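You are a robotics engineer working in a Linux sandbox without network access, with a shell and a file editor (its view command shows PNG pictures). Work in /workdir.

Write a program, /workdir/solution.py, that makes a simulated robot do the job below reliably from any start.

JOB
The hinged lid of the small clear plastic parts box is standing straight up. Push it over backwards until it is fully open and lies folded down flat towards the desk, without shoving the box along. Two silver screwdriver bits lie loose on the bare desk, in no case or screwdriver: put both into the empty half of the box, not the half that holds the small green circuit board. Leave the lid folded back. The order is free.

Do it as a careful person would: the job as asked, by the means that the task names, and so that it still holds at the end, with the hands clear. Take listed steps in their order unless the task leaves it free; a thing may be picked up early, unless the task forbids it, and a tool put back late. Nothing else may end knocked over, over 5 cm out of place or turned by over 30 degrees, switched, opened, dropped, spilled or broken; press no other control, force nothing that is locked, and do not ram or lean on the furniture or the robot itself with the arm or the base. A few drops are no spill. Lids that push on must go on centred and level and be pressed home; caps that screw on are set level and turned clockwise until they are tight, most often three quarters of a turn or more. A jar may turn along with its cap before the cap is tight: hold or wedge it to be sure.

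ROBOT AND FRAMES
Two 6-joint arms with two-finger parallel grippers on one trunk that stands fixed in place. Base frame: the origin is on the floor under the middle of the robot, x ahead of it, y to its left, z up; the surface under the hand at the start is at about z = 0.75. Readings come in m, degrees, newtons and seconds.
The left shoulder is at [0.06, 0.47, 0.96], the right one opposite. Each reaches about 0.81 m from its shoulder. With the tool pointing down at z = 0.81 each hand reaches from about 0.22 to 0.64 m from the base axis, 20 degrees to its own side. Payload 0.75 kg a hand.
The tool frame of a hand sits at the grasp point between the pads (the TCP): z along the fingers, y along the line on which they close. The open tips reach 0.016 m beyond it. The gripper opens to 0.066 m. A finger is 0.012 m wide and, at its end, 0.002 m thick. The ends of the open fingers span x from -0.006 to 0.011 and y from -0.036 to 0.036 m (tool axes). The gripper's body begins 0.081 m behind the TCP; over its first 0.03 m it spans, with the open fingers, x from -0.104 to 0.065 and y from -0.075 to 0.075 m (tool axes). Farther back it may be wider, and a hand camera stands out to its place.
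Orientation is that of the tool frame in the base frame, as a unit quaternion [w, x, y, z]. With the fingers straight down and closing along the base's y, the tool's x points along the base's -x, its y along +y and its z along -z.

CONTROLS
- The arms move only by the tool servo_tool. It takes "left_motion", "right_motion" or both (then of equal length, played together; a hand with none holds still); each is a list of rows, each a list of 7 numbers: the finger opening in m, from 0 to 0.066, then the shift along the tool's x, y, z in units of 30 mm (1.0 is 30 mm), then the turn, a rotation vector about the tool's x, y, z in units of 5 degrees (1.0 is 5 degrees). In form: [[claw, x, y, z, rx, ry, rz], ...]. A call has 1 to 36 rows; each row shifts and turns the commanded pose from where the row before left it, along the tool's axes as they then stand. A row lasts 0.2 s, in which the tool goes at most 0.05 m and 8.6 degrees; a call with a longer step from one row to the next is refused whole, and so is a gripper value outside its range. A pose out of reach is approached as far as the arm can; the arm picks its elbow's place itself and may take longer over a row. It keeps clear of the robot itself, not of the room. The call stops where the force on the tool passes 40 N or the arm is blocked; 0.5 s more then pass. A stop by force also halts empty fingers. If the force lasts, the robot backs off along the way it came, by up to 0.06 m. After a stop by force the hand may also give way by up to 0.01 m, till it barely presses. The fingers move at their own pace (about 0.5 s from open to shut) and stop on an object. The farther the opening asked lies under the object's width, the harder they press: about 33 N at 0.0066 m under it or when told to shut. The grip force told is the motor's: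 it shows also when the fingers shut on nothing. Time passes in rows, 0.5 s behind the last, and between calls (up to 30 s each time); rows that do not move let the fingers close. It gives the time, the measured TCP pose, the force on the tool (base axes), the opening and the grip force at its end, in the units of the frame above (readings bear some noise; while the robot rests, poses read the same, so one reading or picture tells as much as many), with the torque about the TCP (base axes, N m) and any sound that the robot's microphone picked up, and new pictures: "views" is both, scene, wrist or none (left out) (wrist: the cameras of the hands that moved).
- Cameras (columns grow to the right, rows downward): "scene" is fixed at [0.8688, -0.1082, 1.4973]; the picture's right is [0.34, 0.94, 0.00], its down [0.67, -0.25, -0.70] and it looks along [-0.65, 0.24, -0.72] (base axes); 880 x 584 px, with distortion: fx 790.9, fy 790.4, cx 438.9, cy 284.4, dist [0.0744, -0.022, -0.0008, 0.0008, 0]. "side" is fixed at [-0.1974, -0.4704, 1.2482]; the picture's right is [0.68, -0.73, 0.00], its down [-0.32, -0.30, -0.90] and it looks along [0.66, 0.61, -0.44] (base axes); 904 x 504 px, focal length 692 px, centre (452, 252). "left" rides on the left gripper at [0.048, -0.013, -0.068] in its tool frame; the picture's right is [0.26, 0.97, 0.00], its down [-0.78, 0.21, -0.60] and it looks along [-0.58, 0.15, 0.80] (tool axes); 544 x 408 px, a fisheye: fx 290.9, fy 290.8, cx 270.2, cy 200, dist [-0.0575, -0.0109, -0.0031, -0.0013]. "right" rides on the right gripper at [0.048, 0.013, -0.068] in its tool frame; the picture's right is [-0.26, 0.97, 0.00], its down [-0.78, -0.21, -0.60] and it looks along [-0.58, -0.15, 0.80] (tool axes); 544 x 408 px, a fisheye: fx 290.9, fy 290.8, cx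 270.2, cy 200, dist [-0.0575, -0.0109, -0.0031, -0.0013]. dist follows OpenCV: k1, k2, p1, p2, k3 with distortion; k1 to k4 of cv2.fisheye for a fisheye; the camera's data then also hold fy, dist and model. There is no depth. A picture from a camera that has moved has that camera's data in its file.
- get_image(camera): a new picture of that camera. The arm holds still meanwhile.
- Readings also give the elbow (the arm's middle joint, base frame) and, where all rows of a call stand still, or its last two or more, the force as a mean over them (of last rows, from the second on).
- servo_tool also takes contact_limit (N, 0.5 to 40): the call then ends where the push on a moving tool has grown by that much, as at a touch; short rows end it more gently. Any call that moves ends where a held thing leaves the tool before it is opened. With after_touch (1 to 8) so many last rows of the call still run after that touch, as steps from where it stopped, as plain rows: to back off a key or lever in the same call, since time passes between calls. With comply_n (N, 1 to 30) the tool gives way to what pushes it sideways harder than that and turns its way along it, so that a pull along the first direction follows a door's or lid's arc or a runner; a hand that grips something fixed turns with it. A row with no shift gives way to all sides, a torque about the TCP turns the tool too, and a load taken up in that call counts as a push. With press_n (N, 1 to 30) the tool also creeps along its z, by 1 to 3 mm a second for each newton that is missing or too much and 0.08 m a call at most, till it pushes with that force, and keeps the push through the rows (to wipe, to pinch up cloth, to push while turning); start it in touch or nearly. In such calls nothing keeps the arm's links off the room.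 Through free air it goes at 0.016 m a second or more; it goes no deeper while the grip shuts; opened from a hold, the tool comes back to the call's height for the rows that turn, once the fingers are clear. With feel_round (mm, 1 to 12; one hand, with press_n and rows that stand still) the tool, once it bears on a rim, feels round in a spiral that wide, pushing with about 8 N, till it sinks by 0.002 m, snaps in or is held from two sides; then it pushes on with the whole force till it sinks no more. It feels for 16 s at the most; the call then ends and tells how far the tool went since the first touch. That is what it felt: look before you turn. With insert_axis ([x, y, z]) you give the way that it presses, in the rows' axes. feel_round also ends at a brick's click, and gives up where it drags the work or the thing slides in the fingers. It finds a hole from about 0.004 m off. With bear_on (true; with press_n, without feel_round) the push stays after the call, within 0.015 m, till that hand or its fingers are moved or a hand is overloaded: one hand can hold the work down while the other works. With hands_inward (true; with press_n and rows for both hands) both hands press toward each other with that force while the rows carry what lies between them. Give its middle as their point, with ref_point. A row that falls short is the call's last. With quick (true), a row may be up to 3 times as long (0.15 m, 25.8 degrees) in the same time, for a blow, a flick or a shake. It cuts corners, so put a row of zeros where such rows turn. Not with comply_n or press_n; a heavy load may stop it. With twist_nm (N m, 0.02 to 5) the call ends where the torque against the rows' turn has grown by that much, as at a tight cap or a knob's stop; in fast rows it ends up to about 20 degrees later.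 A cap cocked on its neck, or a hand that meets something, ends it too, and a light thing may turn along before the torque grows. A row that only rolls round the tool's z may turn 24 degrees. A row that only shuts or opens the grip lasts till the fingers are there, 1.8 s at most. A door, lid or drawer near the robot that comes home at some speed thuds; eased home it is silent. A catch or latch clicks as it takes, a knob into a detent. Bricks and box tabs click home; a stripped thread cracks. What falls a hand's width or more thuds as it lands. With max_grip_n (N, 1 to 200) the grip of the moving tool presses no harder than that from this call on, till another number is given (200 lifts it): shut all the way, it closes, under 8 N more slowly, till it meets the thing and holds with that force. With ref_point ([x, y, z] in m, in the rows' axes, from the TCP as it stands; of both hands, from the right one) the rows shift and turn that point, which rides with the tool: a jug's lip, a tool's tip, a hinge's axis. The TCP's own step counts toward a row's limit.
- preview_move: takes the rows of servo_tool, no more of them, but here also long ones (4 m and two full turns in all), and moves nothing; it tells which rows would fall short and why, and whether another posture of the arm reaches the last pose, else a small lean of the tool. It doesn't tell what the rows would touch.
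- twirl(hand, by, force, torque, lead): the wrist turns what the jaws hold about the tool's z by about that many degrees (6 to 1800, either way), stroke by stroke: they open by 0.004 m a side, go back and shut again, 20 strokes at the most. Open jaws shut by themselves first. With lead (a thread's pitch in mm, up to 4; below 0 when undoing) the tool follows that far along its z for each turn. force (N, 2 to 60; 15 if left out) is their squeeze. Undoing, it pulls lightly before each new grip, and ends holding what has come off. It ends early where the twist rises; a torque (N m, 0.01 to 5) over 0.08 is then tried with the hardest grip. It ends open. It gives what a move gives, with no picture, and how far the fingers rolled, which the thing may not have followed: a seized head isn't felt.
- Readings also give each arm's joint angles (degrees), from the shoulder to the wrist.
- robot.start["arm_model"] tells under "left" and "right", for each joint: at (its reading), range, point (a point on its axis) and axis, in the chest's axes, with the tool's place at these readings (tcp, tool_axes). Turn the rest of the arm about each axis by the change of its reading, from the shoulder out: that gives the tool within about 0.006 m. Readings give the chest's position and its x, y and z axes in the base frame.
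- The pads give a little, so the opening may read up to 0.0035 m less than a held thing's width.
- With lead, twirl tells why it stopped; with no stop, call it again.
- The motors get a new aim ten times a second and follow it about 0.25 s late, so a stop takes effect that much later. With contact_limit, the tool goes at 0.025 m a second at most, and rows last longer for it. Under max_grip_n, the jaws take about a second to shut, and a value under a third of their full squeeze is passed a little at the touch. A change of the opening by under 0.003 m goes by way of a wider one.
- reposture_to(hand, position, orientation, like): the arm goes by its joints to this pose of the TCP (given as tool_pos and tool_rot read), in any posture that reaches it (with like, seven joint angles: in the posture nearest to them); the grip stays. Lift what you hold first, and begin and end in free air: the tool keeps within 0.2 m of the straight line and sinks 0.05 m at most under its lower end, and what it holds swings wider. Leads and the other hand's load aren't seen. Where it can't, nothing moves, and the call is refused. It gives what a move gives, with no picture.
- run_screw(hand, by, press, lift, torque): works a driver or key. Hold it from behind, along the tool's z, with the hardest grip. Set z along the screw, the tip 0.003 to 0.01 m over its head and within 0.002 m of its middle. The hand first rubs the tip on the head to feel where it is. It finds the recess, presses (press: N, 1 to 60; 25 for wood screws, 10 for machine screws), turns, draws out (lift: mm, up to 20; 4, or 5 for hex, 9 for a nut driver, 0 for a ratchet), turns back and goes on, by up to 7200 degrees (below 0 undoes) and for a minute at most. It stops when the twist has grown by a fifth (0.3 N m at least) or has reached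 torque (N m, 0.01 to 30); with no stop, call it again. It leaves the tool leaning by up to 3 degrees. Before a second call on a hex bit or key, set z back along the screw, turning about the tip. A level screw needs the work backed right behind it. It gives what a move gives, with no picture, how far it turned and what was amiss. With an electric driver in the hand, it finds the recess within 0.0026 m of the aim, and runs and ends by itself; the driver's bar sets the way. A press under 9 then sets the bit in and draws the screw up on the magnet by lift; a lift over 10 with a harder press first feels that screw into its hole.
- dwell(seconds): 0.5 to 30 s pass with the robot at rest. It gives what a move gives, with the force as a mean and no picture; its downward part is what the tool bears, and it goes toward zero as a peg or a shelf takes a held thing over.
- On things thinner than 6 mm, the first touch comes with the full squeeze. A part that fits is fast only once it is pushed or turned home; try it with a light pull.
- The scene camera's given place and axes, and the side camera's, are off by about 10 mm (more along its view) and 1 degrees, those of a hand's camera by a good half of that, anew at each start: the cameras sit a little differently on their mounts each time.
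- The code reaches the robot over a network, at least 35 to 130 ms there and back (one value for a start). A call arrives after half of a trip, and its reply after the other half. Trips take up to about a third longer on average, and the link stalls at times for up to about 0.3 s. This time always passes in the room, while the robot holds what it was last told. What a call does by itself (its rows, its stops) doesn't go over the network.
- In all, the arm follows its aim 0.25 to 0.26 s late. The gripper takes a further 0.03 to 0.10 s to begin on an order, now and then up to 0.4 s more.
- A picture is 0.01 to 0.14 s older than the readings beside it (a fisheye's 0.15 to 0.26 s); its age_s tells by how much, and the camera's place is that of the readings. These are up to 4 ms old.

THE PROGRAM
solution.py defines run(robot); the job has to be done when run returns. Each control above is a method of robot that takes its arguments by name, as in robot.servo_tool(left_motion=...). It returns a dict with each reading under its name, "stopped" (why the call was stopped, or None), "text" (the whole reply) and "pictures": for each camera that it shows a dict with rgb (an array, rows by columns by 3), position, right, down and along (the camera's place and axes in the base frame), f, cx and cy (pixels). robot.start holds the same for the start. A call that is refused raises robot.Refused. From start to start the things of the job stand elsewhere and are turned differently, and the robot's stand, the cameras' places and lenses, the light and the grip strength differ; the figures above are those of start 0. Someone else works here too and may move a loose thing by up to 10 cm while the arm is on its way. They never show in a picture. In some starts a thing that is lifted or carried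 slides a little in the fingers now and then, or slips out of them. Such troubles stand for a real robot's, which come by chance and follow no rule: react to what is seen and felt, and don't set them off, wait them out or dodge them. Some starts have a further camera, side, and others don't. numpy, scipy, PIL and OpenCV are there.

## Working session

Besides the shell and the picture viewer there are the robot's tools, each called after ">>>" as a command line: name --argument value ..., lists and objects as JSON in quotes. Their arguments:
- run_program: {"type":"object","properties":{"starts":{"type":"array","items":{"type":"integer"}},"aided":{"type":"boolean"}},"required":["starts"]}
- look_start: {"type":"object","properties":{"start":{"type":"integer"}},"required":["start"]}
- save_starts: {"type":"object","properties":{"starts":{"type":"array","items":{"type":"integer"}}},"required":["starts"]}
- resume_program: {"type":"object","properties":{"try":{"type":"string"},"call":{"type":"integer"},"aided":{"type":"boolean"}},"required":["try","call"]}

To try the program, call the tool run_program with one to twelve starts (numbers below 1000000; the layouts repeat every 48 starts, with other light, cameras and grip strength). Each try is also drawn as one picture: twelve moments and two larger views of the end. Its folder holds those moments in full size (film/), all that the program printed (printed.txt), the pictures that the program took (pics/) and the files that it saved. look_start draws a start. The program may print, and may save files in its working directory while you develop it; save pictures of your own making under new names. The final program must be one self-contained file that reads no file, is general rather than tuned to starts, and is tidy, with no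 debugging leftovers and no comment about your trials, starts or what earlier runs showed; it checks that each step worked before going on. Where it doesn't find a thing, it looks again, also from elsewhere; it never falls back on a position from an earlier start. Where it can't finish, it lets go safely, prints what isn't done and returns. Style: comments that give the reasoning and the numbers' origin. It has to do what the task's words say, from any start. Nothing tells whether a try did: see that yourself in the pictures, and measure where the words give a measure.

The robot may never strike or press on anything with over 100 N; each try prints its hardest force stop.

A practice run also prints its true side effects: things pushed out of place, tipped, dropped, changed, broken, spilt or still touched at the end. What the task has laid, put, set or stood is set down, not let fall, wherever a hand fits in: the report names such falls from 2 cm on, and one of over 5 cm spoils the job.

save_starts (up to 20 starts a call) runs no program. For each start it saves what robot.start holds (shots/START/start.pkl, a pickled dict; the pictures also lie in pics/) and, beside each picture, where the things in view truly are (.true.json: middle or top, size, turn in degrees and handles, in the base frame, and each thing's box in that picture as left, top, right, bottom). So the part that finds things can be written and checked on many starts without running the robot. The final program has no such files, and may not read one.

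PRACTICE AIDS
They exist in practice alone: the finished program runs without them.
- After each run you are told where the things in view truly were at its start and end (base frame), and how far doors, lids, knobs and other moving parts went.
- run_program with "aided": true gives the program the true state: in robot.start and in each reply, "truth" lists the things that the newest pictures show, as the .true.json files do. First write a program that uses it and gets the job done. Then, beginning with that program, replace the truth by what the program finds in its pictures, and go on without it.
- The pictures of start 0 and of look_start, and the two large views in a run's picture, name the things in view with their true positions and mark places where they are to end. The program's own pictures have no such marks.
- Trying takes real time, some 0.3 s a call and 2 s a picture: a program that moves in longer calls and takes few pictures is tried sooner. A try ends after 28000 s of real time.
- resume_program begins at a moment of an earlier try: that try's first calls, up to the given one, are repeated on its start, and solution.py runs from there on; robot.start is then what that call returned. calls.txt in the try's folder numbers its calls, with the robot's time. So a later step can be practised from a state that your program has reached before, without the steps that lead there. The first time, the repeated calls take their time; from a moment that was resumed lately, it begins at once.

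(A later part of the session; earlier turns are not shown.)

>>> run_program --starts '[278,229,96,128,79,194,203,269]' --aided true

```text
start 278: the program ran to its end; ended at 292 s after 214 calls; force stops 0; side effects: none; picture: runs/020_start278/film.png
truly, at the start (base frame, m): clear parts box lid middle [0.407, -0.112, 0.811], turned to 94.8 degrees (shut 0.0, open 170.0); 1.8 mm flat bit middle [0.349, -0.227, 0.752], turned -60.0 degrees; clear parts box top [0.431, -0.157, 0.752], turned -7.0 degrees; 1.8 mm cross bit middle [0.556, 0.204, 0.752], turned 174.0 degrees; rear right second propeller blade middle [0.313, 0.164, 0.8], turned to -0.0 degrees (shut 0.0, open 360.0); rear right first propeller blade middle [0.339, 0.198, 0.8], turned to 0.0 degrees (shut 0.0, open 360.0); front right second propeller blade middle [0.446, 0.182, 0.821], turned to -0.0 degrees (shut 0.0, open 360.0); rear right motor middle [0.312, 0.197, 0.794], turned to 0.0 degrees (shut 0.0, open 360.0); front right motor middle [0.438, 0.212, 0.815], turned to 0.0 degrees (shut 0.0, open 360.0); rear right drone arm middle [0.323, 0.219, 0.785], turned to 0.0 degrees (shut 0.0, open 100.0); front right first propeller blade middle [0.463, 0.22, 0.821], turned to -0.0 degrees (shut 0.0, open 360.0); front right drone arm middle [0.432, 0.226, 0.801], turned to 0.0 degrees (shut 0.0, open 100.0); pry tool middle [0.411, 0.112, 0.771], turned -90.0 degrees; battery door middle [0.341, 0.157, 0.76], turned to -0.0 degrees (shut 75.0, open 0.0); drone top cover middle [0.411, 0.163, 0.766], turned 97.0 degrees; tool roll pocket flap middle [0.377, 0.041, 0.758], turned to -0.0 degrees (shut 150.0, open 0.0)
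truly, at the end (base frame, m): clear parts box lid middle [0.411, -0.078, 0.78], turned to 170.0 degrees (shut 0.0, open 170.0); 1.8 mm flat bit middle [0.427, -0.169, 0.754], turned -6.0 degrees; clear parts box top [0.431, -0.158, 0.752], turned -8.0 degrees; 1.8 mm cross bit middle [0.438, -0.138, 0.754], turned 175.0 degrees; front left second propeller blade middle [0.409, 0.359, 0.821], turned to 0.0 degrees (shut 0.0, open 360.0); front left first propeller blade middle [0.41, 0.369, 0.819], turned to 0.0 degrees (shut 0.0, open 360.0); rear left first propeller blade middle [0.303, 0.352, 0.799], turned to 0.0 degrees (shut 0.0, open 360.0); chipped propeller blade middle [0.283, 0.348, 0.8], turned to -0.0 degrees (shut 0.0, open 360.0); front left motor middle [0.421, 0.388, 0.814], turned to -0.0 degrees (shut 0.0, open 360.0); rear left motor middle [0.292, 0.377, 0.793], turned to 0.0 degrees (shut 0.0, open 360.0); soldering station middle [0.385, -0.35, 0.796], turned 90.0 degrees; rear left drone arm middle [0.307, 0.359, 0.784], turned to 0.0 degrees (shut 0.0, open 100.0); front left drone arm middle [0.417, 0.374, 0.8], turned to 0.0 degrees (shut 0.0, open 100.0); camera drone middle [0.387, 0.294, 0.789], turned -87.0 degrees; 4.8 mm nut driver bit middle [0.302, 0.325, 0.767], turned -89.0 degrees; 5 mm nut driver bit middle [0.301, 0.316, 0.767], turned -89.0 degrees
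truly, parts that move: clear parts box lid turns from 0 (shut) to 170 (open) degrees: 94.8 at the start, 94.8 to 170 on the way, 170 at the end; rear right second propeller blade turns from 0 (shut) to 360 (open) degrees: -0 at the start, -0 to -0 on the way, -0 at the end; rear right first propeller blade turns from 0 (shut) to 360 (open) degrees: 0 at the start, 0 to 0 on the way, 0 at the end; front right second propeller blade turns from 0 (shut) to 360 (open) degrees: -0 at the start, -0 to -0 on the way, -0 at the end; rear right motor turns from 0 (shut) to 360 (open) degrees: 0 at the start, 0 to 0 on the way, 0 at the end; front right motor turns from 0 (shut) to 360 (open) degrees: 0 at the start, 0 to 0 on the way, 0 at the end; rear right drone arm turns from 0 (shut) to 100 (open) degrees: 0 at the start, 0 to 0 on the way, 0 at the end; front right first propeller blade turns from 0 (shut) to 360 (open) degrees: -0 at the start, -0 to -0 on the way, -0 at the end
Done: the lid lies flat and both bits are in the box.

start 229: the program ran to its end; ended at 601 s after 397 calls; force stops 0; side effects: none; picture: runs/020_start229/film.png
truly, at the start (base frame, m): clear parts box lid middle [0.374, -0.194, 0.811], turned to 94.8 degrees (shut 0.0, open 170.0); 1.8 mm flat bit middle [0.299, -0.227, 0.752], turned -60.0 degrees; clear parts box top [0.347, -0.151, 0.752], turned 176.0 degrees; 1.8 mm cross bit middle [0.506, 0.204, 0.752], turned 174.0 degrees; soldering station middle [0.335, -0.35, 0.796], turned 90.0 degrees; soldering station plug middle [0.372, -0.56, 0.835], turned 180.0 degrees; soldering station power button middle [0.394, -0.381, 0.783], slid to -0.0 (shut 0.0, open 0.002); fume fan plug middle [0.468,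 -0.56, 0.835], turned 180.0 degrees; temperature dial middle [0.403, -0.33, 0.775], turned to -0.0 degrees (shut -60.0, open 60.0); tool roll pocket flap middle [0.327, 0.041, 0.758], turned to -0.0 degrees (shut 150.0, open 0.0); rear right second propeller blade middle [0.263, 0.164, 0.8], turned to -0.0 degrees (shut 0.0, open 360.0); soldering station cord middle [0.353, -0.49, 0.762]; pry tool middle [0.361, 0.112, 0.771], turned -90.0 degrees; front right second propeller blade middle [0.396, 0.182, 0.821], turned to -0.0 degrees (shut 0.0, open 360.0); brass wool pot middle [0.512, -0.39, 0.767], turned -90.0 degrees; small bit case middle [0.408, 0.07, 0.757], turned -61.0 degrees
truly, at the end (base frame, m): clear parts box lid middle [0.372, -0.224, 0.78], turned to 170.0 degrees (shut 0.0, open 170.0); 1.8 mm flat bit middle [0.333, -0.151, 0.754], turned 3.0 degrees; clear parts box top [0.338, -0.149, 0.752], turned -177.0 degrees; 1.8 mm cross bit middle [0.341, -0.149, 0.754], turned -177.0 degrees; front left second propeller blade middle [0.359, 0.359, 0.821], turned to 0.0 degrees (shut 0.0, open 360.0); front left first propeller blade middle [0.36, 0.369, 0.819], turned to 0.0 degrees (shut 0.0, open 360.0); front left motor middle [0.371, 0.388, 0.814], turned to -0.0 degrees (shut 0.0, open 360.0); front left drone arm middle [0.367, 0.374, 0.8], turned to 0.0 degrees (shut 0.0, open 100.0); soldering station middle [0.337, -0.349, 0.796], turned 88.0 degrees; rear left first propeller blade middle [0.253, 0.352, 0.799], turned to 0.0 degrees (shut 0.0, open 360.0); chipped propeller blade middle [0.233, 0.348, 0.8], turned to -0.0 degrees (shut 0.0, open 360.0); camera drone middle [0.337, 0.294, 0.789], turned -87.0 degrees; rear left motor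 middle [0.242, 0.377, 0.793], turned to 0.0 degrees (shut 0.0, open 360.0); rear left drone arm middle [0.257, 0.359, 0.784], turned to 0.0 degrees (shut 0.0, open 100.0); drone camera middle [0.401, 0.304, 0.791], turned to 0.0 degrees (shut 0.0, open -85.0); soldering station power button middle [0.396, -0.381, 0.783], slid to -0.0 (shut 0.0, open 0.002)
truly, parts that move: clear parts box lid turns from 0 (shut) to 170 (open) degrees: 94.8 at the start, 64.9 to 170 on the way, 170 at the end; soldering station power button slides from 0 (shut) to 2 (open) mm: -0 at the start, -0 to -0 on the way, -0 at the end; temperature dial turns from -60 (shut) to 60 (open) degrees: -0 at the start, -0 to -0 on the way, -0 at the end; tool roll pocket flap turns from 150 (shut) to 0 (open) degrees: -0 at the start, -0 to -0 on the way, -0 at the end; rear right second propeller blade turns from 0 (shut) to 360 (open) degrees: -0 at the start, -0 to -0 on the way, -0 at the end; front right second propeller blade turns from 0 (shut) to 360 (open) degrees: -0 at the start, -0 to -0 on the way, -0 at the end; chipped propeller blade turns from 0 (shut) to 360 (open) degrees: -0 at the start, -0 to -0 on the way, -0 at the end; rear left first propeller blade turns from 0 (shut) to 360 (open) degrees: 0 at the start, 0 to 0 on the way, 0 at the end
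Setback: a finger came down on something beside the bit.
Setback: the fingers missed the bit.
Setback: a finger came down on something beside the bit.
Setback: the bit is no longer where it was.
Setback: the fingers missed the bit.
Setback: the bit is no longer where it was.
Setback: the bit is no longer where it was.
Done: the lid lies flat and both bits are in the box.

start 96: the program ran to its end; ended at 212 s after 145 calls; force stops 0; side effects: none; picture: runs/020_start96/film.png
truly, at the start (base frame, m): clear parts box lid middle [0.344, -0.057, 0.811], turned to 95.8 degrees (shut 0.0, open 170.0); 1.8 mm flat bit middle [0.349, -0.177, 0.752], turned -60.0 degrees; clear parts box top [0.313, -0.012, 0.754], turned -179.0 degrees; 1.8 mm cross bit middle [0.556, 0.254, 0.752], turned 174.0 degrees; soldering station middle [0.385, -0.3, 0.796], turned 90.0 degrees; temperature dial middle [0.453, -0.28, 0.775], turned to -0.0 degrees (shut -60.0, open 60.0); rear right second propeller blade middle [0.312, 0.213, 0.799], turned to -0.0 degrees (shut 0.0, open 360.0); soldering station power button middle [0.445, -0.331, 0.783], slid to -0.0 (shut 0.0, open 0.002); screw of the rear right second propeller blade middle [0.316, 0.24, 0.8], turned -90.0 degrees; rear right first propeller blade middle [0.339, 0.248, 0.799], turned to 0.0 degrees (shut 0.0, open 360.0); rear right motor middle [0.312, 0.247, 0.793], turned to -0.0 degrees (shut 0.0, open 360.0); clear parts box middle [0.343, -0.012, 0.763], turned -179.0 degrees; spare motor board middle [0.374, -0.011, 0.757], turned -89.0 degrees; tool roll pocket flap middle [0.377, 0.091, 0.758], turned to -0.0 degrees (shut 150.0, open 0.0); front right second propeller blade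 middle [0.446, 0.232, 0.821], turned to -0.0 degrees (shut 0.0, open 360.0); soldering iron middle [0.578, -0.223, 0.787], turned -90.0 degrees
truly, at the end (base frame, m): clear parts box lid middle [0.354, -0.087, 0.78], turned to 169.4 degrees (shut 0.0, open 170.0); 1.8 mm flat bit middle [0.31, -0.01, 0.754], turned 169.0 degrees; clear parts box top [0.322, -0.012, 0.752], turned -179.0 degrees; 1.8 mm cross bit middle [0.323, -0.014, 0.754], turned 1.0 degrees; front left second propeller blade middle [0.409, 0.41, 0.821], turned to 0.0 degrees (shut 0.0, open 360.0); rear left first propeller blade middle [0.302, 0.402, 0.799], turned to -0.0 degrees (shut 0.0, open 360.0); front left first propeller blade middle [0.409, 0.42, 0.819], turned to -0.0 degrees (shut 0.0, open 360.0); chipped propeller blade middle [0.282, 0.399, 0.8], turned to -0.0 degrees (shut 0.0, open 360.0); soldering station middle [0.385, -0.3, 0.796], turned 90.0 degrees; rear left motor middle [0.292, 0.428, 0.793], turned to -0.0 degrees (shut 0.0, open 360.0); rear left drone arm middle [0.306, 0.409, 0.784], turned to 0.0 degrees (shut 0.0, open 100.0); camera drone middle [0.386, 0.345, 0.789], turned -87.0 degrees; front left motor middle [0.421, 0.439, 0.814], turned to -0.0 degrees (shut 0.0, open 360.0); front left drone arm middle [0.417, 0.425, 0.8], turned to 0.0 degrees (shut 0.0, open 100.0); 6 mm nut driver bit middle [0.3, 0.357, 0.767], turned -89.0 degrees; 5 mm nut driver bit middle [0.301, 0.366, 0.767], turned -89.0 degrees
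truly, parts that move: clear parts box lid turns from 0 (shut) to 170 (open) degrees: 95.8 at the start, 95.8 to 169.4 on the way, 169.4 at the end; temperature dial turns from -60 (shut) to 60 (open) degrees: -0 at the start, -0 to -0 on the way, -0 at the end; rear right second propeller blade turns from 0 (shut) to 360 (open) degrees: -0 at the start, -0 to -0 on the way, -0 at the end; soldering station power button slides from 0 (shut) to 2 (open) mm: -0 at the start, -0 to -0 on the way, -0 at the end; rear right first propeller blade turns from 0 (shut) to 360 (open) degrees: 0 at the start, 0 to 0 on the way, 0 at the end; rear right motor turns from 0 (shut) to 360 (open) degrees: -0 at the start, -0 to -0 on the way, -0 at the end; tool roll pocket flap turns from 150 (shut) to 0 (open) degrees: -0 at the start, -0 to -0 on the way, -0 at the end; front right second propeller blade turns from 0 (shut) to 360 (open) degrees: -0 at the start, -0 to -0 on the way, -0 at the end
Done: the lid lies flat and both bits are in the box.

start 128: the program ran to its end; ended at 317 s after 215 calls; force stops 1, the hardest at 40 N; side effects: none; picture: runs/020_start128/film.png
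truly, at the start (base frame, m): clear parts box lid middle [0.4, -0.097, 0.811], turned to 94.8 degrees (shut 0.0, open 170.0); 1.8 mm flat bit middle [0.349, -0.227, 0.752], turned -60.0 degrees; clear parts box top [0.451, -0.094, 0.752], turned 58.0 degrees; 1.8 mm cross bit middle [0.556, 0.204, 0.752], turned 174.0 degrees; rear right second propeller blade middle [0.313, 0.164, 0.8], turned to -0.0 degrees (shut 0.0, open 360.0); rear right first propeller blade middle [0.339, 0.198, 0.8], turned to 0.0 degrees (shut 0.0, open 360.0); rear right motor middle [0.312, 0.197, 0.794], turned to 0.0 degrees (shut 0.0, open 360.0); soldering station middle [0.385, -0.35, 0.796], turned 90.0 degrees; front right second propeller blade middle [0.446, 0.182, 0.821], turned to -0.0 degrees (shut 0.0, open 360.0); rear right drone arm middle [0.323, 0.219, 0.785], turned to 0.0 degrees (shut 0.0, open 100.0); battery door middle [0.341, 0.157, 0.76], turned to -0.0 degrees (shut 75.0, open 0.0); front right motor middle [0.438, 0.212, 0.815], turned to 0.0 degrees (shut 0.0, open 360.0); pry tool middle [0.411, 0.112, 0.771], turned -90.0 degrees; tool roll pocket flap middle [0.377, 0.041, 0.758], turned to -0.0 degrees (shut 150.0, open 0.0); temperature dial middle [0.453, -0.33, 0.775], turned to -0.0 degrees (shut -60.0, open 60.0); front right first propeller blade middle [0.463, 0.22, 0.821], turned to -0.0 degrees (shut 0.0, open 360.0)
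truly, at the end (base frame, m): clear parts box lid middle [0.367, -0.082, 0.78], turned to 170.0 degrees (shut 0.0, open 170.0); 1.8 mm flat bit middle [0.46, -0.096, 0.754], turned -121.0 degrees; clear parts box top [0.447, -0.098, 0.752], turned 57.0 degrees; 1.8 mm cross bit middle [0.455, -0.104, 0.754], turned -121.0 degrees; front left second propeller blade middle [0.409, 0.359, 0.821], turned to 0.0 degrees (shut 0.0, open 360.0); front left first propeller blade middle [0.41, 0.369, 0.819], turned to 0.0 degrees (shut 0.0, open 360.0); rear left first propeller blade middle [0.303, 0.352, 0.799], turned to 0.0 degrees (shut 0.0, open 360.0); chipped propeller blade middle [0.283, 0.348, 0.8], turned to -0.0 degrees (shut 0.0, open 360.0); rear left motor middle [0.292, 0.377, 0.793], turned to 0.0 degrees (shut 0.0, open 360.0); front left motor middle [0.421, 0.388, 0.814], turned to -0.0 degrees (shut 0.0, open 360.0); soldering station middle [0.385, -0.35, 0.796], turned 90.0 degrees; rear left drone arm middle [0.307, 0.359, 0.784], turned to 0.0 degrees (shut 0.0, open 100.0); front left drone arm middle [0.417, 0.374, 0.8], turned to 0.0 degrees (shut 0.0, open 100.0); camera drone middle [0.387, 0.294, 0.789], turned -87.0 degrees; 4.8 mm nut driver bit middle [0.302, 0.325, 0.767], turned -89.0 degrees; 5 mm nut driver bit middle [0.301, 0.316, 0.767], turned -89.0 degrees
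truly, parts that move: clear parts box lid turns from 0 (shut) to 170 (open) degrees: 94.8 at the start, 94.8 to 170 on the way, 170 at the end; rear right second propeller blade turns from 0 (shut) to 360 (open) degrees: -0 at the start, -0 to -0 on the way, -0 at the end; rear right first propeller blade turns from 0 (shut) to 360 (open) degrees: 0 at the start, 0 to 0 on the way, 0 at the end; rear right motor turns from 0 (shut) to 360 (open) degrees: 0 at the start, 0 to 0 on the way, 0 at the end; front right second propeller blade turns from 0 (shut) to 360 (open) degrees: -0 at the start, -0 to -0 on the way, -0 at the end; rear right drone arm turns from 0 (shut) to 100 (open) degrees: 0 at the start, 0 to 0 on the way, 0 at the end; battery door turns from 75 (shut) to 0 (open) degrees: -0 at the start, -0 to -0 on the way, -0 at the end; front right motor turns from 0 (shut) to 360 (open) degrees: 0 at the start, 0 to 0 on the way, 0 at the end
Setback: the right arm stopped: stopped in row 2 (right hand): the force on the tool passed its limit at 40 N (the readings are from after the stop); the commanded pose is now the measured one.
Done: the lid lies flat and both bits are in the box.

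start 79: the program ran to its end; ended at 287 s after 201 calls; force stops 0; side effects: none; picture: runs/020_start79/film.png
truly, at the start (base frame, m): clear parts box lid middle [0.344, -0.038, 0.811], turned to 95.1 degrees (shut 0.0, open 170.0); 1.8 mm flat bit middle [0.349, -0.127, 0.752], turned -60.0 degrees; clear parts box top [0.327, 0.01, 0.752], turned 164.0 degrees; 1.8 mm cross bit middle [0.556, 0.304, 0.752], turned 174.0 degrees; front right second propeller blade middle [0.446, 0.282, 0.821], turned to -0.0 degrees (shut 0.0, open 360.0); rear right second propeller blade middle [0.313, 0.264, 0.8], turned to -0.0 degrees (shut 0.0, open 360.0); front right motor middle [0.438, 0.312, 0.815], turned to 0.0 degrees (shut 0.0, open 360.0); rear right first propeller blade middle [0.339, 0.298, 0.8], turned to 0.0 degrees (shut 0.0, open 360.0); soldering station middle [0.385, -0.25, 0.796], turned 90.0 degrees; front right first propeller blade middle [0.463, 0.32, 0.821], turned to -0.0 degrees (shut 0.0, open 360.0); pry tool middle [0.411, 0.212, 0.771], turned -90.0 degrees; rear right motor middle [0.312, 0.297, 0.794], turned to 0.0 degrees (shut 0.0, open 360.0); front right drone arm middle [0.432, 0.326, 0.801], turned to 0.0 degrees (shut 0.0, open 100.0); tool roll pocket flap middle [0.377, 0.141, 0.758], turned to -0.0 degrees (shut 150.0, open 0.0); drone top cover middle [0.411, 0.263, 0.766], turned 97.0 degrees; battery door middle [0.341, 0.257, 0.76], turned to -0.0 degrees (shut 75.0, open 0.0)
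truly, at the end (base frame, m): clear parts box lid middle [0.334, -0.072, 0.78], turned to 170.0 degrees (shut 0.0, open 170.0); 1.8 mm flat bit middle [0.321, -0.003, 0.754], turned 165.0 degrees; clear parts box top [0.326, 0.009, 0.752], turned 164.0 degrees; 1.8 mm cross bit middle [0.334, 0.0, 0.754], turned 168.0 degrees; soldering station plug middle [0.422, -0.46, 0.835], turned 180.0 degrees; rear right first propeller blade middle [0.339, 0.298, 0.8], turned to 0.0 degrees (shut 0.0, open 360.0); rear right motor middle [0.312, 0.297, 0.794], turned to 0.0 degrees (shut 0.0, open 360.0); rear right drone arm middle [0.323, 0.319, 0.785], turned to 0.0 degrees (shut 0.0, open 100.0); front left second propeller blade middle [0.409, 0.459, 0.821], turned to 0.0 degrees (shut 0.0, open 360.0); front right motor middle [0.438, 0.312, 0.815], turned to 0.0 degrees (shut 0.0, open 360.0); camera drone middle [0.387, 0.394, 0.789], turned -87.0 degrees; rear left first propeller blade middle [0.303, 0.452, 0.799], turned to 0.0 degrees (shut 0.0, open 360.0); rear right second propeller blade middle [0.313, 0.264, 0.8], turned to -0.0 degrees (shut 0.0, open 360.0); chipped propeller blade middle [0.283, 0.448, 0.8], turned to -0.0 degrees (shut 0.0, open 360.0); front left first propeller blade middle [0.41, 0.469, 0.819], turned to 0.0 degrees (shut 0.0, open 360.0); front right drone arm middle [0.432, 0.326, 0.801], turned to 0.0 degrees (shut 0.0, open 100.0)
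truly, parts that move: clear parts box lid turns from 0 (shut) to 170 (open) degrees: 95.1 at the start, 95.1 to 170 on the way, 170 at the end; front right second propeller blade turns from 0 (shut) to 360 (open) degrees: -0 at the start, -0 to -0 on the way, -0 at the end; rear right second propeller blade turns from 0 (shut) to 360 (open) degrees: -0 at the start, -0 to -0 on the way, -0 at the end; front right motor turns from 0 (shut) to 360 (open) degrees: 0 at the start, 0 to 0 on the way, 0 at the end; rear right first propeller blade turns from 0 (shut) to 360 (open) degrees: 0 at the start, 0 to 0 on the way, 0 at the end; front right first propeller blade turns from 0 (shut) to 360 (open) degrees: -0 at the start, -0 to -0 on the way, -0 at the end; rear right motor turns from 0 (shut) to 360 (open) degrees: 0 at the start, 0 to 0 on the way, 0 at the end; front right drone arm turns from 0 (shut) to 100 (open) degrees: 0 at the start, 0 to 0 on the way, 0 at the end
Done: the lid lies flat and both bits are in the box.

start 194: the program ran to its end; ended at 344 s after 232 calls; force stops 0; side effects: none; picture: runs/020_start194/film.png
truly, at the start (base frame, m): clear parts box lid middle [0.348, -0.087, 0.811], turned to 94.8 degrees (shut 0.0, open 170.0); 1.8 mm flat bit middle [0.299, -0.177, 0.752], turned -60.0 degrees; clear parts box top [0.304, -0.06, 0.752], turned -158.0 degrees; 1.8 mm cross bit middle [0.506, 0.254, 0.752], turned 174.0 degrees; tool roll pocket flap middle [0.327, 0.091, 0.758], turned to -0.0 degrees (shut 150.0, open 0.0); pry tool middle [0.361, 0.162, 0.771], turned -90.0 degrees; small bit case middle [0.408, 0.12, 0.757], turned -61.0 degrees; 3.2 mm hex bit middle [0.443, 0.104, 0.765],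 turned -61.0 degrees; front right second propeller blade middle [0.396, 0.232, 0.821], turned to -0.0 degrees (shut 0.0, open 360.0); 3.9 mm flat bit middle [0.452, 0.109, 0.765], turned -61.0 degrees; 3.7 mm flat bit middle [0.449, 0.114, 0.765], turned -61.0 degrees; 3.2 mm star bit middle [0.445, 0.12, 0.765], turned -61.0 degrees; 3.1 mm star bit middle [0.442, 0.126, 0.765], turned -61.0 degrees; 4 mm cross bit middle [0.455, 0.103, 0.765], turned -61.0 degrees; 2.7 mm hex bit middle [0.439, 0.132, 0.765], turned -61.0 degrees; spare motor board middle [0.361, -0.038, 0.755], turned -68.0 degrees
truly, at the end (base frame, m): clear parts box lid middle [0.361, -0.119, 0.78], turned to 170.0 degrees (shut 0.0, open 170.0); 1.8 mm flat bit middle [0.305, -0.055, 0.754], turned 29.0 degrees; clear parts box top [0.304, -0.061, 0.752], turned -158.0 degrees; 1.8 mm cross bit middle [0.301, -0.071, 0.754], turned 24.0 degrees; front left second propeller blade middle [0.359, 0.409, 0.821], turned to 0.0 degrees (shut 0.0, open 360.0); front left first propeller blade middle [0.36, 0.419, 0.819], turned to 0.0 degrees (shut 0.0, open 360.0); front left motor middle [0.371, 0.438, 0.814], turned to -0.0 degrees (shut 0.0, open 360.0); front left drone arm middle [0.367, 0.424, 0.8], turned to 0.0 degrees (shut 0.0, open 100.0); camera drone middle [0.337, 0.344, 0.789], turned -87.0 degrees; soldering station middle [0.335, -0.3, 0.796], turned 90.0 degrees; rear left first propeller blade middle [0.253, 0.402, 0.799], turned to 0.0 degrees (shut 0.0, open 360.0); front right first propeller blade middle [0.413, 0.27, 0.821], turned to -0.0 degrees (shut 0.0, open 360.0); front right motor middle [0.388, 0.262, 0.815], turned to 0.0 degrees (shut 0.0, open 360.0); drone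 camera middle [0.401, 0.354, 0.791], turned to 0.0 degrees (shut 0.0, open -85.0); front right drone arm middle [0.382, 0.276, 0.801], turned to 0.0 degrees (shut 0.0, open 100.0); soldering station plug middle [0.372, -0.51, 0.835], turned 180.0 degrees
truly, parts that move: clear parts box lid turns from 0 (shut) to 170 (open) degrees: 94.8 at the start, 63.6 to 170 on the way, 170 at the end; tool roll pocket flap turns from 150 (shut) to 0 (open) degrees: -0 at the start, -0 to -0 on the way, -0 at the end; front right second propeller blade turns from 0 (shut) to 360 (open) degrees: -0 at the start, -0 to -0 on the way, -0 at the end; soldering station power button slides from 0 (shut) to 2 (open) mm: -0 at the start, -0 to -0 on the way, -0 at the end; rear right first propeller blade turns from 0 (shut) to 360 (open) degrees: 0 at the start, 0 to 0 on the way, 0 at the end; rear right motor turns from 0 (shut) to 360 (open) degrees: 0 at the start, 0 to 0 on the way, 0 at the end; rear right drone arm turns from 0 (shut) to 100 (open) degrees: 0 at the start, 0 to 0 on the way, 0 at the end; rear right second propeller blade turns from 0 (shut) to 360 (open) degrees: -0 at the start, -0 to -0 on the way, -0 at the end
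Done: the lid lies flat and both bits are in the box.

start 203: the program ran to its end; ended at 450 s after 375 calls; force stops 0; side effects: none; picture: runs/020_start203/film.png
truly, at the start (base frame, m): clear parts box lid middle [0.401, -0.084, 0.811], turned to 94.8 degrees (shut 0.0, open 170.0); 1.8 mm flat bit middle [0.399, -0.177, 0.752], turned -60.0 degrees; clear parts box top [0.431, -0.043, 0.752], turned 108.0 degrees; 1.8 mm cross bit middle [0.606, 0.254, 0.752], turned 174.0 degrees; soldering station middle [0.435, -0.3, 0.796], turned 90.0 degrees; spare motor board middle [0.448, -0.102, 0.755], turned -162.0 degrees; temperature dial middle [0.503, -0.28, 0.775], turned to -0.0 degrees (shut -60.0, open 60.0); clear parts box middle [0.44, -0.072, 0.761], turned 108.0 degrees; soldering station power button middle [0.495, -0.331, 0.783], slid to -0.0 (shut 0.0, open 0.002); rear right second propeller blade middle [0.363, 0.214, 0.8], turned to -0.0 degrees (shut 0.0, open 360.0); rear right motor middle [0.362, 0.247, 0.794], turned to 0.0 degrees (shut 0.0, open 360.0); rear right first propeller blade middle [0.389, 0.248, 0.8], turned to 0.0 degrees (shut 0.0, open 360.0); rear right drone arm middle [0.373, 0.269, 0.785], turned to 0.0 degrees (shut 0.0, open 100.0); battery door middle [0.391, 0.207, 0.76], turned to -0.0 degrees (shut 75.0, open 0.0); tool roll pocket flap middle [0.427, 0.091, 0.758], turned to -0.0 degrees (shut 150.0, open 0.0); soldering iron stand middle [0.621, -0.222, 0.777], turned -90.0 degrees
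truly, at the end (base frame, m): clear parts box lid middle [0.367, -0.095, 0.78], turned to 170.0 degrees (shut 0.0, open 170.0); 1.8 mm flat bit middle [0.429, -0.029, 0.754], turned 110.0 degrees; clear parts box top [0.43, -0.043, 0.752], turned 108.0 degrees; 1.8 mm cross bit middle [0.434, -0.054, 0.754], turned 112.0 degrees; chipped propeller blade middle [0.333, 0.398, 0.8], turned to -0.0 degrees (shut 0.0, open 360.0); rear left first propeller blade middle [0.353, 0.402, 0.799], turned to 0.0 degrees (shut 0.0, open 360.0); rear left motor middle [0.342, 0.427, 0.793], turned to 0.0 degrees (shut 0.0, open 360.0); rear left drone arm middle [0.357, 0.409, 0.784], turned to 0.0 degrees (shut 0.0, open 100.0); front left second propeller blade middle [0.459, 0.409, 0.821], turned to 0.0 degrees (shut 0.0, open 360.0); 6 mm nut driver bit middle [0.35, 0.357, 0.767], turned -89.0 degrees; 5.5 mm nut driver bit middle [0.351, 0.348, 0.767], turned -89.0 degrees; 5 mm nut driver bit middle [0.351, 0.366, 0.767], turned -89.0 degrees; front left first propeller blade middle [0.46, 0.419, 0.819], turned to 0.0 degrees (shut 0.0, open 360.0); screw of the rear right first propeller blade middle [0.362, 0.248, 0.801], turned -90.0 degrees; 4.8 mm nut driver bit middle [0.352, 0.375, 0.767], turned -89.0 degrees; 4.5 mm nut driver bit middle [0.35, 0.34, 0.767], turned -89.0 degrees
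truly, parts that move: clear parts box lid turns from 0 (shut) to 170 (open) degrees: 94.8 at the start, 62.8 to 170 on the way, 170 at the end; temperature dial turns from -60 (shut) to 60 (open) degrees: -0 at the start, -0 to -0 on the way, -0 at the end; soldering station power button slides from 0 (shut) to 2 (open) mm: -0 at the start, -0 to -0 on the way, -0 at the end; rear right second propeller blade turns from 0 (shut) to 360 (open) degrees: -0 at the start, -0 to -0 on the way, -0 at the end; rear right motor turns from 0 (shut) to 360 (open) degrees: 0 at the start, 0 to 0 on the way, 0 at the end; rear right first propeller blade turns from 0 (shut) to 360 (open) degrees: 0 at the start, 0 to 0 on the way, 0 at the end; rear right drone arm turns from 0 (shut) to 100 (open) degrees: 0 at the start, 0 to 0 on the way, 0 at the end; battery door turns from 75 (shut) to 0 (open) degrees: -0 at the start, -0 to -0 on the way, -0 at the end
Done: the lid lies flat and both bits are in the box.

start 269: the program ran to its end; ended at 291 s after 209 calls; force stops 0; side effects: none; picture: runs/020_start269/film.png
truly, at the start (base frame, m): clear parts box lid middle [0.478, -0.071, 0.811], turned to 94.8 degrees (shut 0.0, open 170.0); 1.8 mm flat bit middle [0.399, -0.227, 0.752], turned -60.0 degrees; clear parts box top [0.507, -0.113, 0.752], turned 0.0 degrees; 1.8 mm cross bit middle [0.606, 0.204, 0.752], turned 174.0 degrees; rear right second propeller blade middle [0.363, 0.164, 0.8], turned to -0.0 degrees (shut 0.0, open 360.0); rear right first propeller blade middle [0.389, 0.198, 0.8], turned to 0.0 degrees (shut 0.0, open 360.0); front right second propeller blade middle [0.496, 0.182, 0.821], turned to -0.0 degrees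 (shut 0.0, open 360.0); rear right motor middle [0.362, 0.197, 0.794], turned to 0.0 degrees (shut 0.0, open 360.0); front right motor middle [0.488, 0.212, 0.815], turned to 0.0 degrees (shut 0.0, open 360.0); rear right drone arm middle [0.373, 0.219, 0.785], turned to 0.0 degrees (shut 0.0, open 100.0); front right first propeller blade middle [0.513, 0.22, 0.821], turned to -0.0 degrees (shut 0.0, open 360.0); front right drone arm middle [0.482, 0.226, 0.801], turned to 0.0 degrees (shut 0.0, open 100.0); battery door middle [0.391, 0.157, 0.76], turned to -0.0 degrees (shut 75.0, open 0.0); pry tool middle [0.461, 0.112, 0.771], turned -90.0 degrees; drone top cover middle [0.461, 0.163, 0.766], turned 97.0 degrees; steel case opener middle [0.41, 0.201, 0.754], turned -90.0 degrees
truly, at the end (base frame, m): clear parts box lid middle [0.473, -0.035, 0.78], turned to 170.0 degrees (shut 0.0, open 170.0); 1.8 mm flat bit middle [0.475, -0.112, 0.754], turned 180.0 degrees; clear parts box top [0.503, -0.111, 0.752], turned 0.0 degrees; 1.8 mm cross bit middle [0.515, -0.108, 0.754], turned -179.0 degrees; chipped propeller blade middle [0.333, 0.348, 0.8], turned to -0.0 degrees (shut 0.0, open 360.0); rear left first propeller blade middle [0.353, 0.352, 0.799], turned to 0.0 degrees (shut 0.0, open 360.0); rear left motor middle [0.342, 0.377, 0.793], turned to 0.0 degrees (shut 0.0, open 360.0); rear left drone arm middle [0.357, 0.359, 0.784], turned to 0.0 degrees (shut 0.0, open 100.0); front left second propeller blade middle [0.459, 0.359, 0.821], turned to 0.0 degrees (shut 0.0, open 360.0); front left first propeller blade middle [0.46, 0.369, 0.819], turned to 0.0 degrees (shut 0.0, open 360.0); soldering station middle [0.435, -0.35, 0.796], turned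 90.0 degrees; screw of the front left second propeller blade middle [0.475, 0.383, 0.822], turned -90.0 degrees; 4.8 mm nut driver bit middle [0.352, 0.325, 0.767], turned -89.0 degrees; 5 mm nut driver bit middle [0.351, 0.316, 0.767], turned -89.0 degrees; front left motor middle [0.471, 0.388, 0.814], turned to -0.0 degrees (shut 0.0, open 360.0); 6 mm nut driver bit middle [0.35, 0.307, 0.767], turned -89.0 degrees
truly, parts that move: clear parts box lid turns from 0 (shut) to 170 (open) degrees: 94.8 at the start, 94.8 to 170 on the way, 170 at the end; rear right second propeller blade turns from 0 (shut) to 360 (open) degrees: -0 at the start, -0 to -0 on the way, -0 at the end; rear right first propeller blade turns from 0 (shut) to 360 (open) degrees: 0 at the start, 0 to 0 on the way, 0 at the end; front right second propeller blade turns from 0 (shut) to 360 (open) degrees: -0 at the start, -0 to -0 on the way, -0 at the end; rear right motor turns from 0 (shut) to 360 (open) degrees: 0 at the start, 0 to 0 on the way, 0 at the end; front right motor turns from 0 (shut) to 360 (open) degrees: 0 at the start, 0 to 0 on the way, 0 at the end; rear right drone arm turns from 0 (shut) to 100 (open) degrees: 0 at the start, 0 to 0 on the way, 0 at the end; front right first propeller blade turns from 0 (shut) to 360 (open) degrees: -0 at the start, -0 to -0 on the way, -0 at the end
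Setback: the fingers missed the bit.
Done: the lid lies flat and both bits are in the box.
```

```bash
cd /workdir && cp -r src tmp/src_v4 && ls runs | tail -12 && wc -l src/*.py && cd runs/020_start269 && ls && grep -E "plan_stopover|<inspect|<survey|> pick|!|> fetch|> put_in|> straddle|< trace_bit|tip_lid|raise_lid" dev.txt | cut -c1-220
```

```text
019_start48
019_start74
019_start80
019_start81
020_start128
020_start194
020_start203
020_start229
020_start269
020_start278
020_start79
020_start96
   72 src/dev.py
   57 src/exp.py
  275 src/p1_motion.py
  125 src/p2_view.py
  227 src/p3_find.py
  181 src/p4_plan.py
  417 src/p5_job.py
 1354 total
calls.txt
dev.txt
film
film.png
pics
pics.pkl
printed.txt
solution.py
  40.0  <survey Box([0.4701 -0.0680] 0) [Bit([0.3957 -0.2188] ax-151 q0.18), Bit([0.6016 0.1941] ax88 q0.17)] ['[-0.0008 0.0052 -0.0004]', '[0.0042 -0.0041 -0.0102]']
  47.2   <inspect Box([0.4728 -0.0745] 0) lid 94.30144916382278 tilt [-2.4  1.8]
  60.4   <inspect Box([0.4753 -0.0726] 0) lid 92.62779480305178 tilt [-2.6  0.5]
  78.5   <inspect Box([0.4741 -0.0744] 0) lid 170.0 tilt [-2.6  1.1]
  78.5  > fetch  Bit([0.3957 -0.2188] ax-151 q0.18)
  81.5   > pick  right Bit([0.3968 -0.2266] ax-151 q0.17)
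  85.3    < trace_bit [Bit([0.3945 -0.2257] ax-152 q0.94), -1.208]
  87.0    < trace_bit [Bit([0.3952 -0.2259] ax-152 q0.94), -1.233]
  88.4    < trace_bit [Bit([0.3956 -0.2260] ax-152 q0.95), -1.051]
  88.4    > straddle  right Bit([0.3956 -0.2260] ax-152 q0.95) Pose([0.3968 -0.2266 0.7500] yaw44 lean[-11. -10.] c2.8) -0.004
  94.7     < trace_bit [Bit([0.3960 -0.2252] ax-152 q0.92), -0.192]
 100.5   > put_in_box  right Pose([0.5061 -0.1184 0.7560] yaw-90 lean[0. 0.] c0.0)
 123.7  > fetch  Bit([0.6016 0.1941] ax88 q0.17)
 133.5   > pick  left Bit([0.6012 0.1971] ax88 q0.16)
 139.7    < trace_bit [Bit([0.6021 0.2021] ax87 q0.89), -1.161]
 141.3    < trace_bit [Bit([0.6035 0.2043] ax87 q0.86), -1.035]
 142.8    < trace_bit [Bit([0.6034 0.2056] ax87 q0.86), -1.079]
 142.8    > straddle  left Bit([0.6034 0.2056] ax87 q0.86) Pose([0.6012 0.1971 0.7500] yaw58 lean[12.  4.] c26.0) -0.004
 150.8     < trace_bit [Bit([0.6049 0.2071] ax90 q0.86), -0.965]
 161.5     < trace_bit [Bit([0.6057 0.2078] ax87 q0.85), -0.874]
 171.3     < trace_bit [Bit([0.6049 0.2073] ax90 q0.83), -0.896]
 178.6   ! pick Trouble('the fingers missed the bit')
 178.6  > fetch  Bit([0.6034 0.2056] ax87 q1.00)
 184.9   > pick  left Bit([0.6034 0.1977] ax83 q0.17)
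 191.0    < trace_bit [Bit([0.6031 0.2029] ax83 q0.90), -1.159]
 192.7    < trace_bit [Bit([0.6046 0.2052] ax83 q0.90), -1.144]
 194.1    < trace_bit [Bit([0.6061 0.2075] ax83 q0.88), -1.253]
 194.1    > straddle  left Bit([0.6061 0.2075] ax83 q0.88) Pose([0.6034 0.1977 0.7500] yaw53 lean[12.  3.] c47.1) -0.004
 201.2     < trace_bit [Bit([0.6062 0.2083] ax83 q0.87), -0.920]
 207.5    < plan_stopover Pose([0.3800 -0.1250 0.7530] yaw-133 lean[ 15. -25.] c18.5)
 223.8  > fetch  Bit([0.3800 -0.1250] ax227 q1.00)
 235.7   > pick  right Bit([0.3713 -0.1339] ax46 q0.19)
 238.9    < trace_bit [Bit([0.3721 -0.1356] ax-135 q0.94), -0.854]
 240.6    < trace_bit [Bit([0.3730 -0.1354] ax-135 q0.93), -0.770]
 242.1    < trace_bit [Bit([0.3733 -0.1351] ax-135 q0.94), -0.873]
 242.1    > straddle  right Bit([0.3733 -0.1351] ax-135 q0.94) Pose([0.3713 -0.1339 0.7500] yaw46 lean[3. 4.] c0.2) -0.004
 248.2     < trace_bit [Bit([0.3731 -0.1349] ax-135 q0.87), -0.944]
 254.8   > put_in_box  right Pose([0.5130 -0.1172 0.7560] yaw-90 lean[4. 0.] c1.3)
 286.0  <inspect Box([0.4714 -0.0707] 0) lid 170.0 tilt [-2.2  0.2]
```

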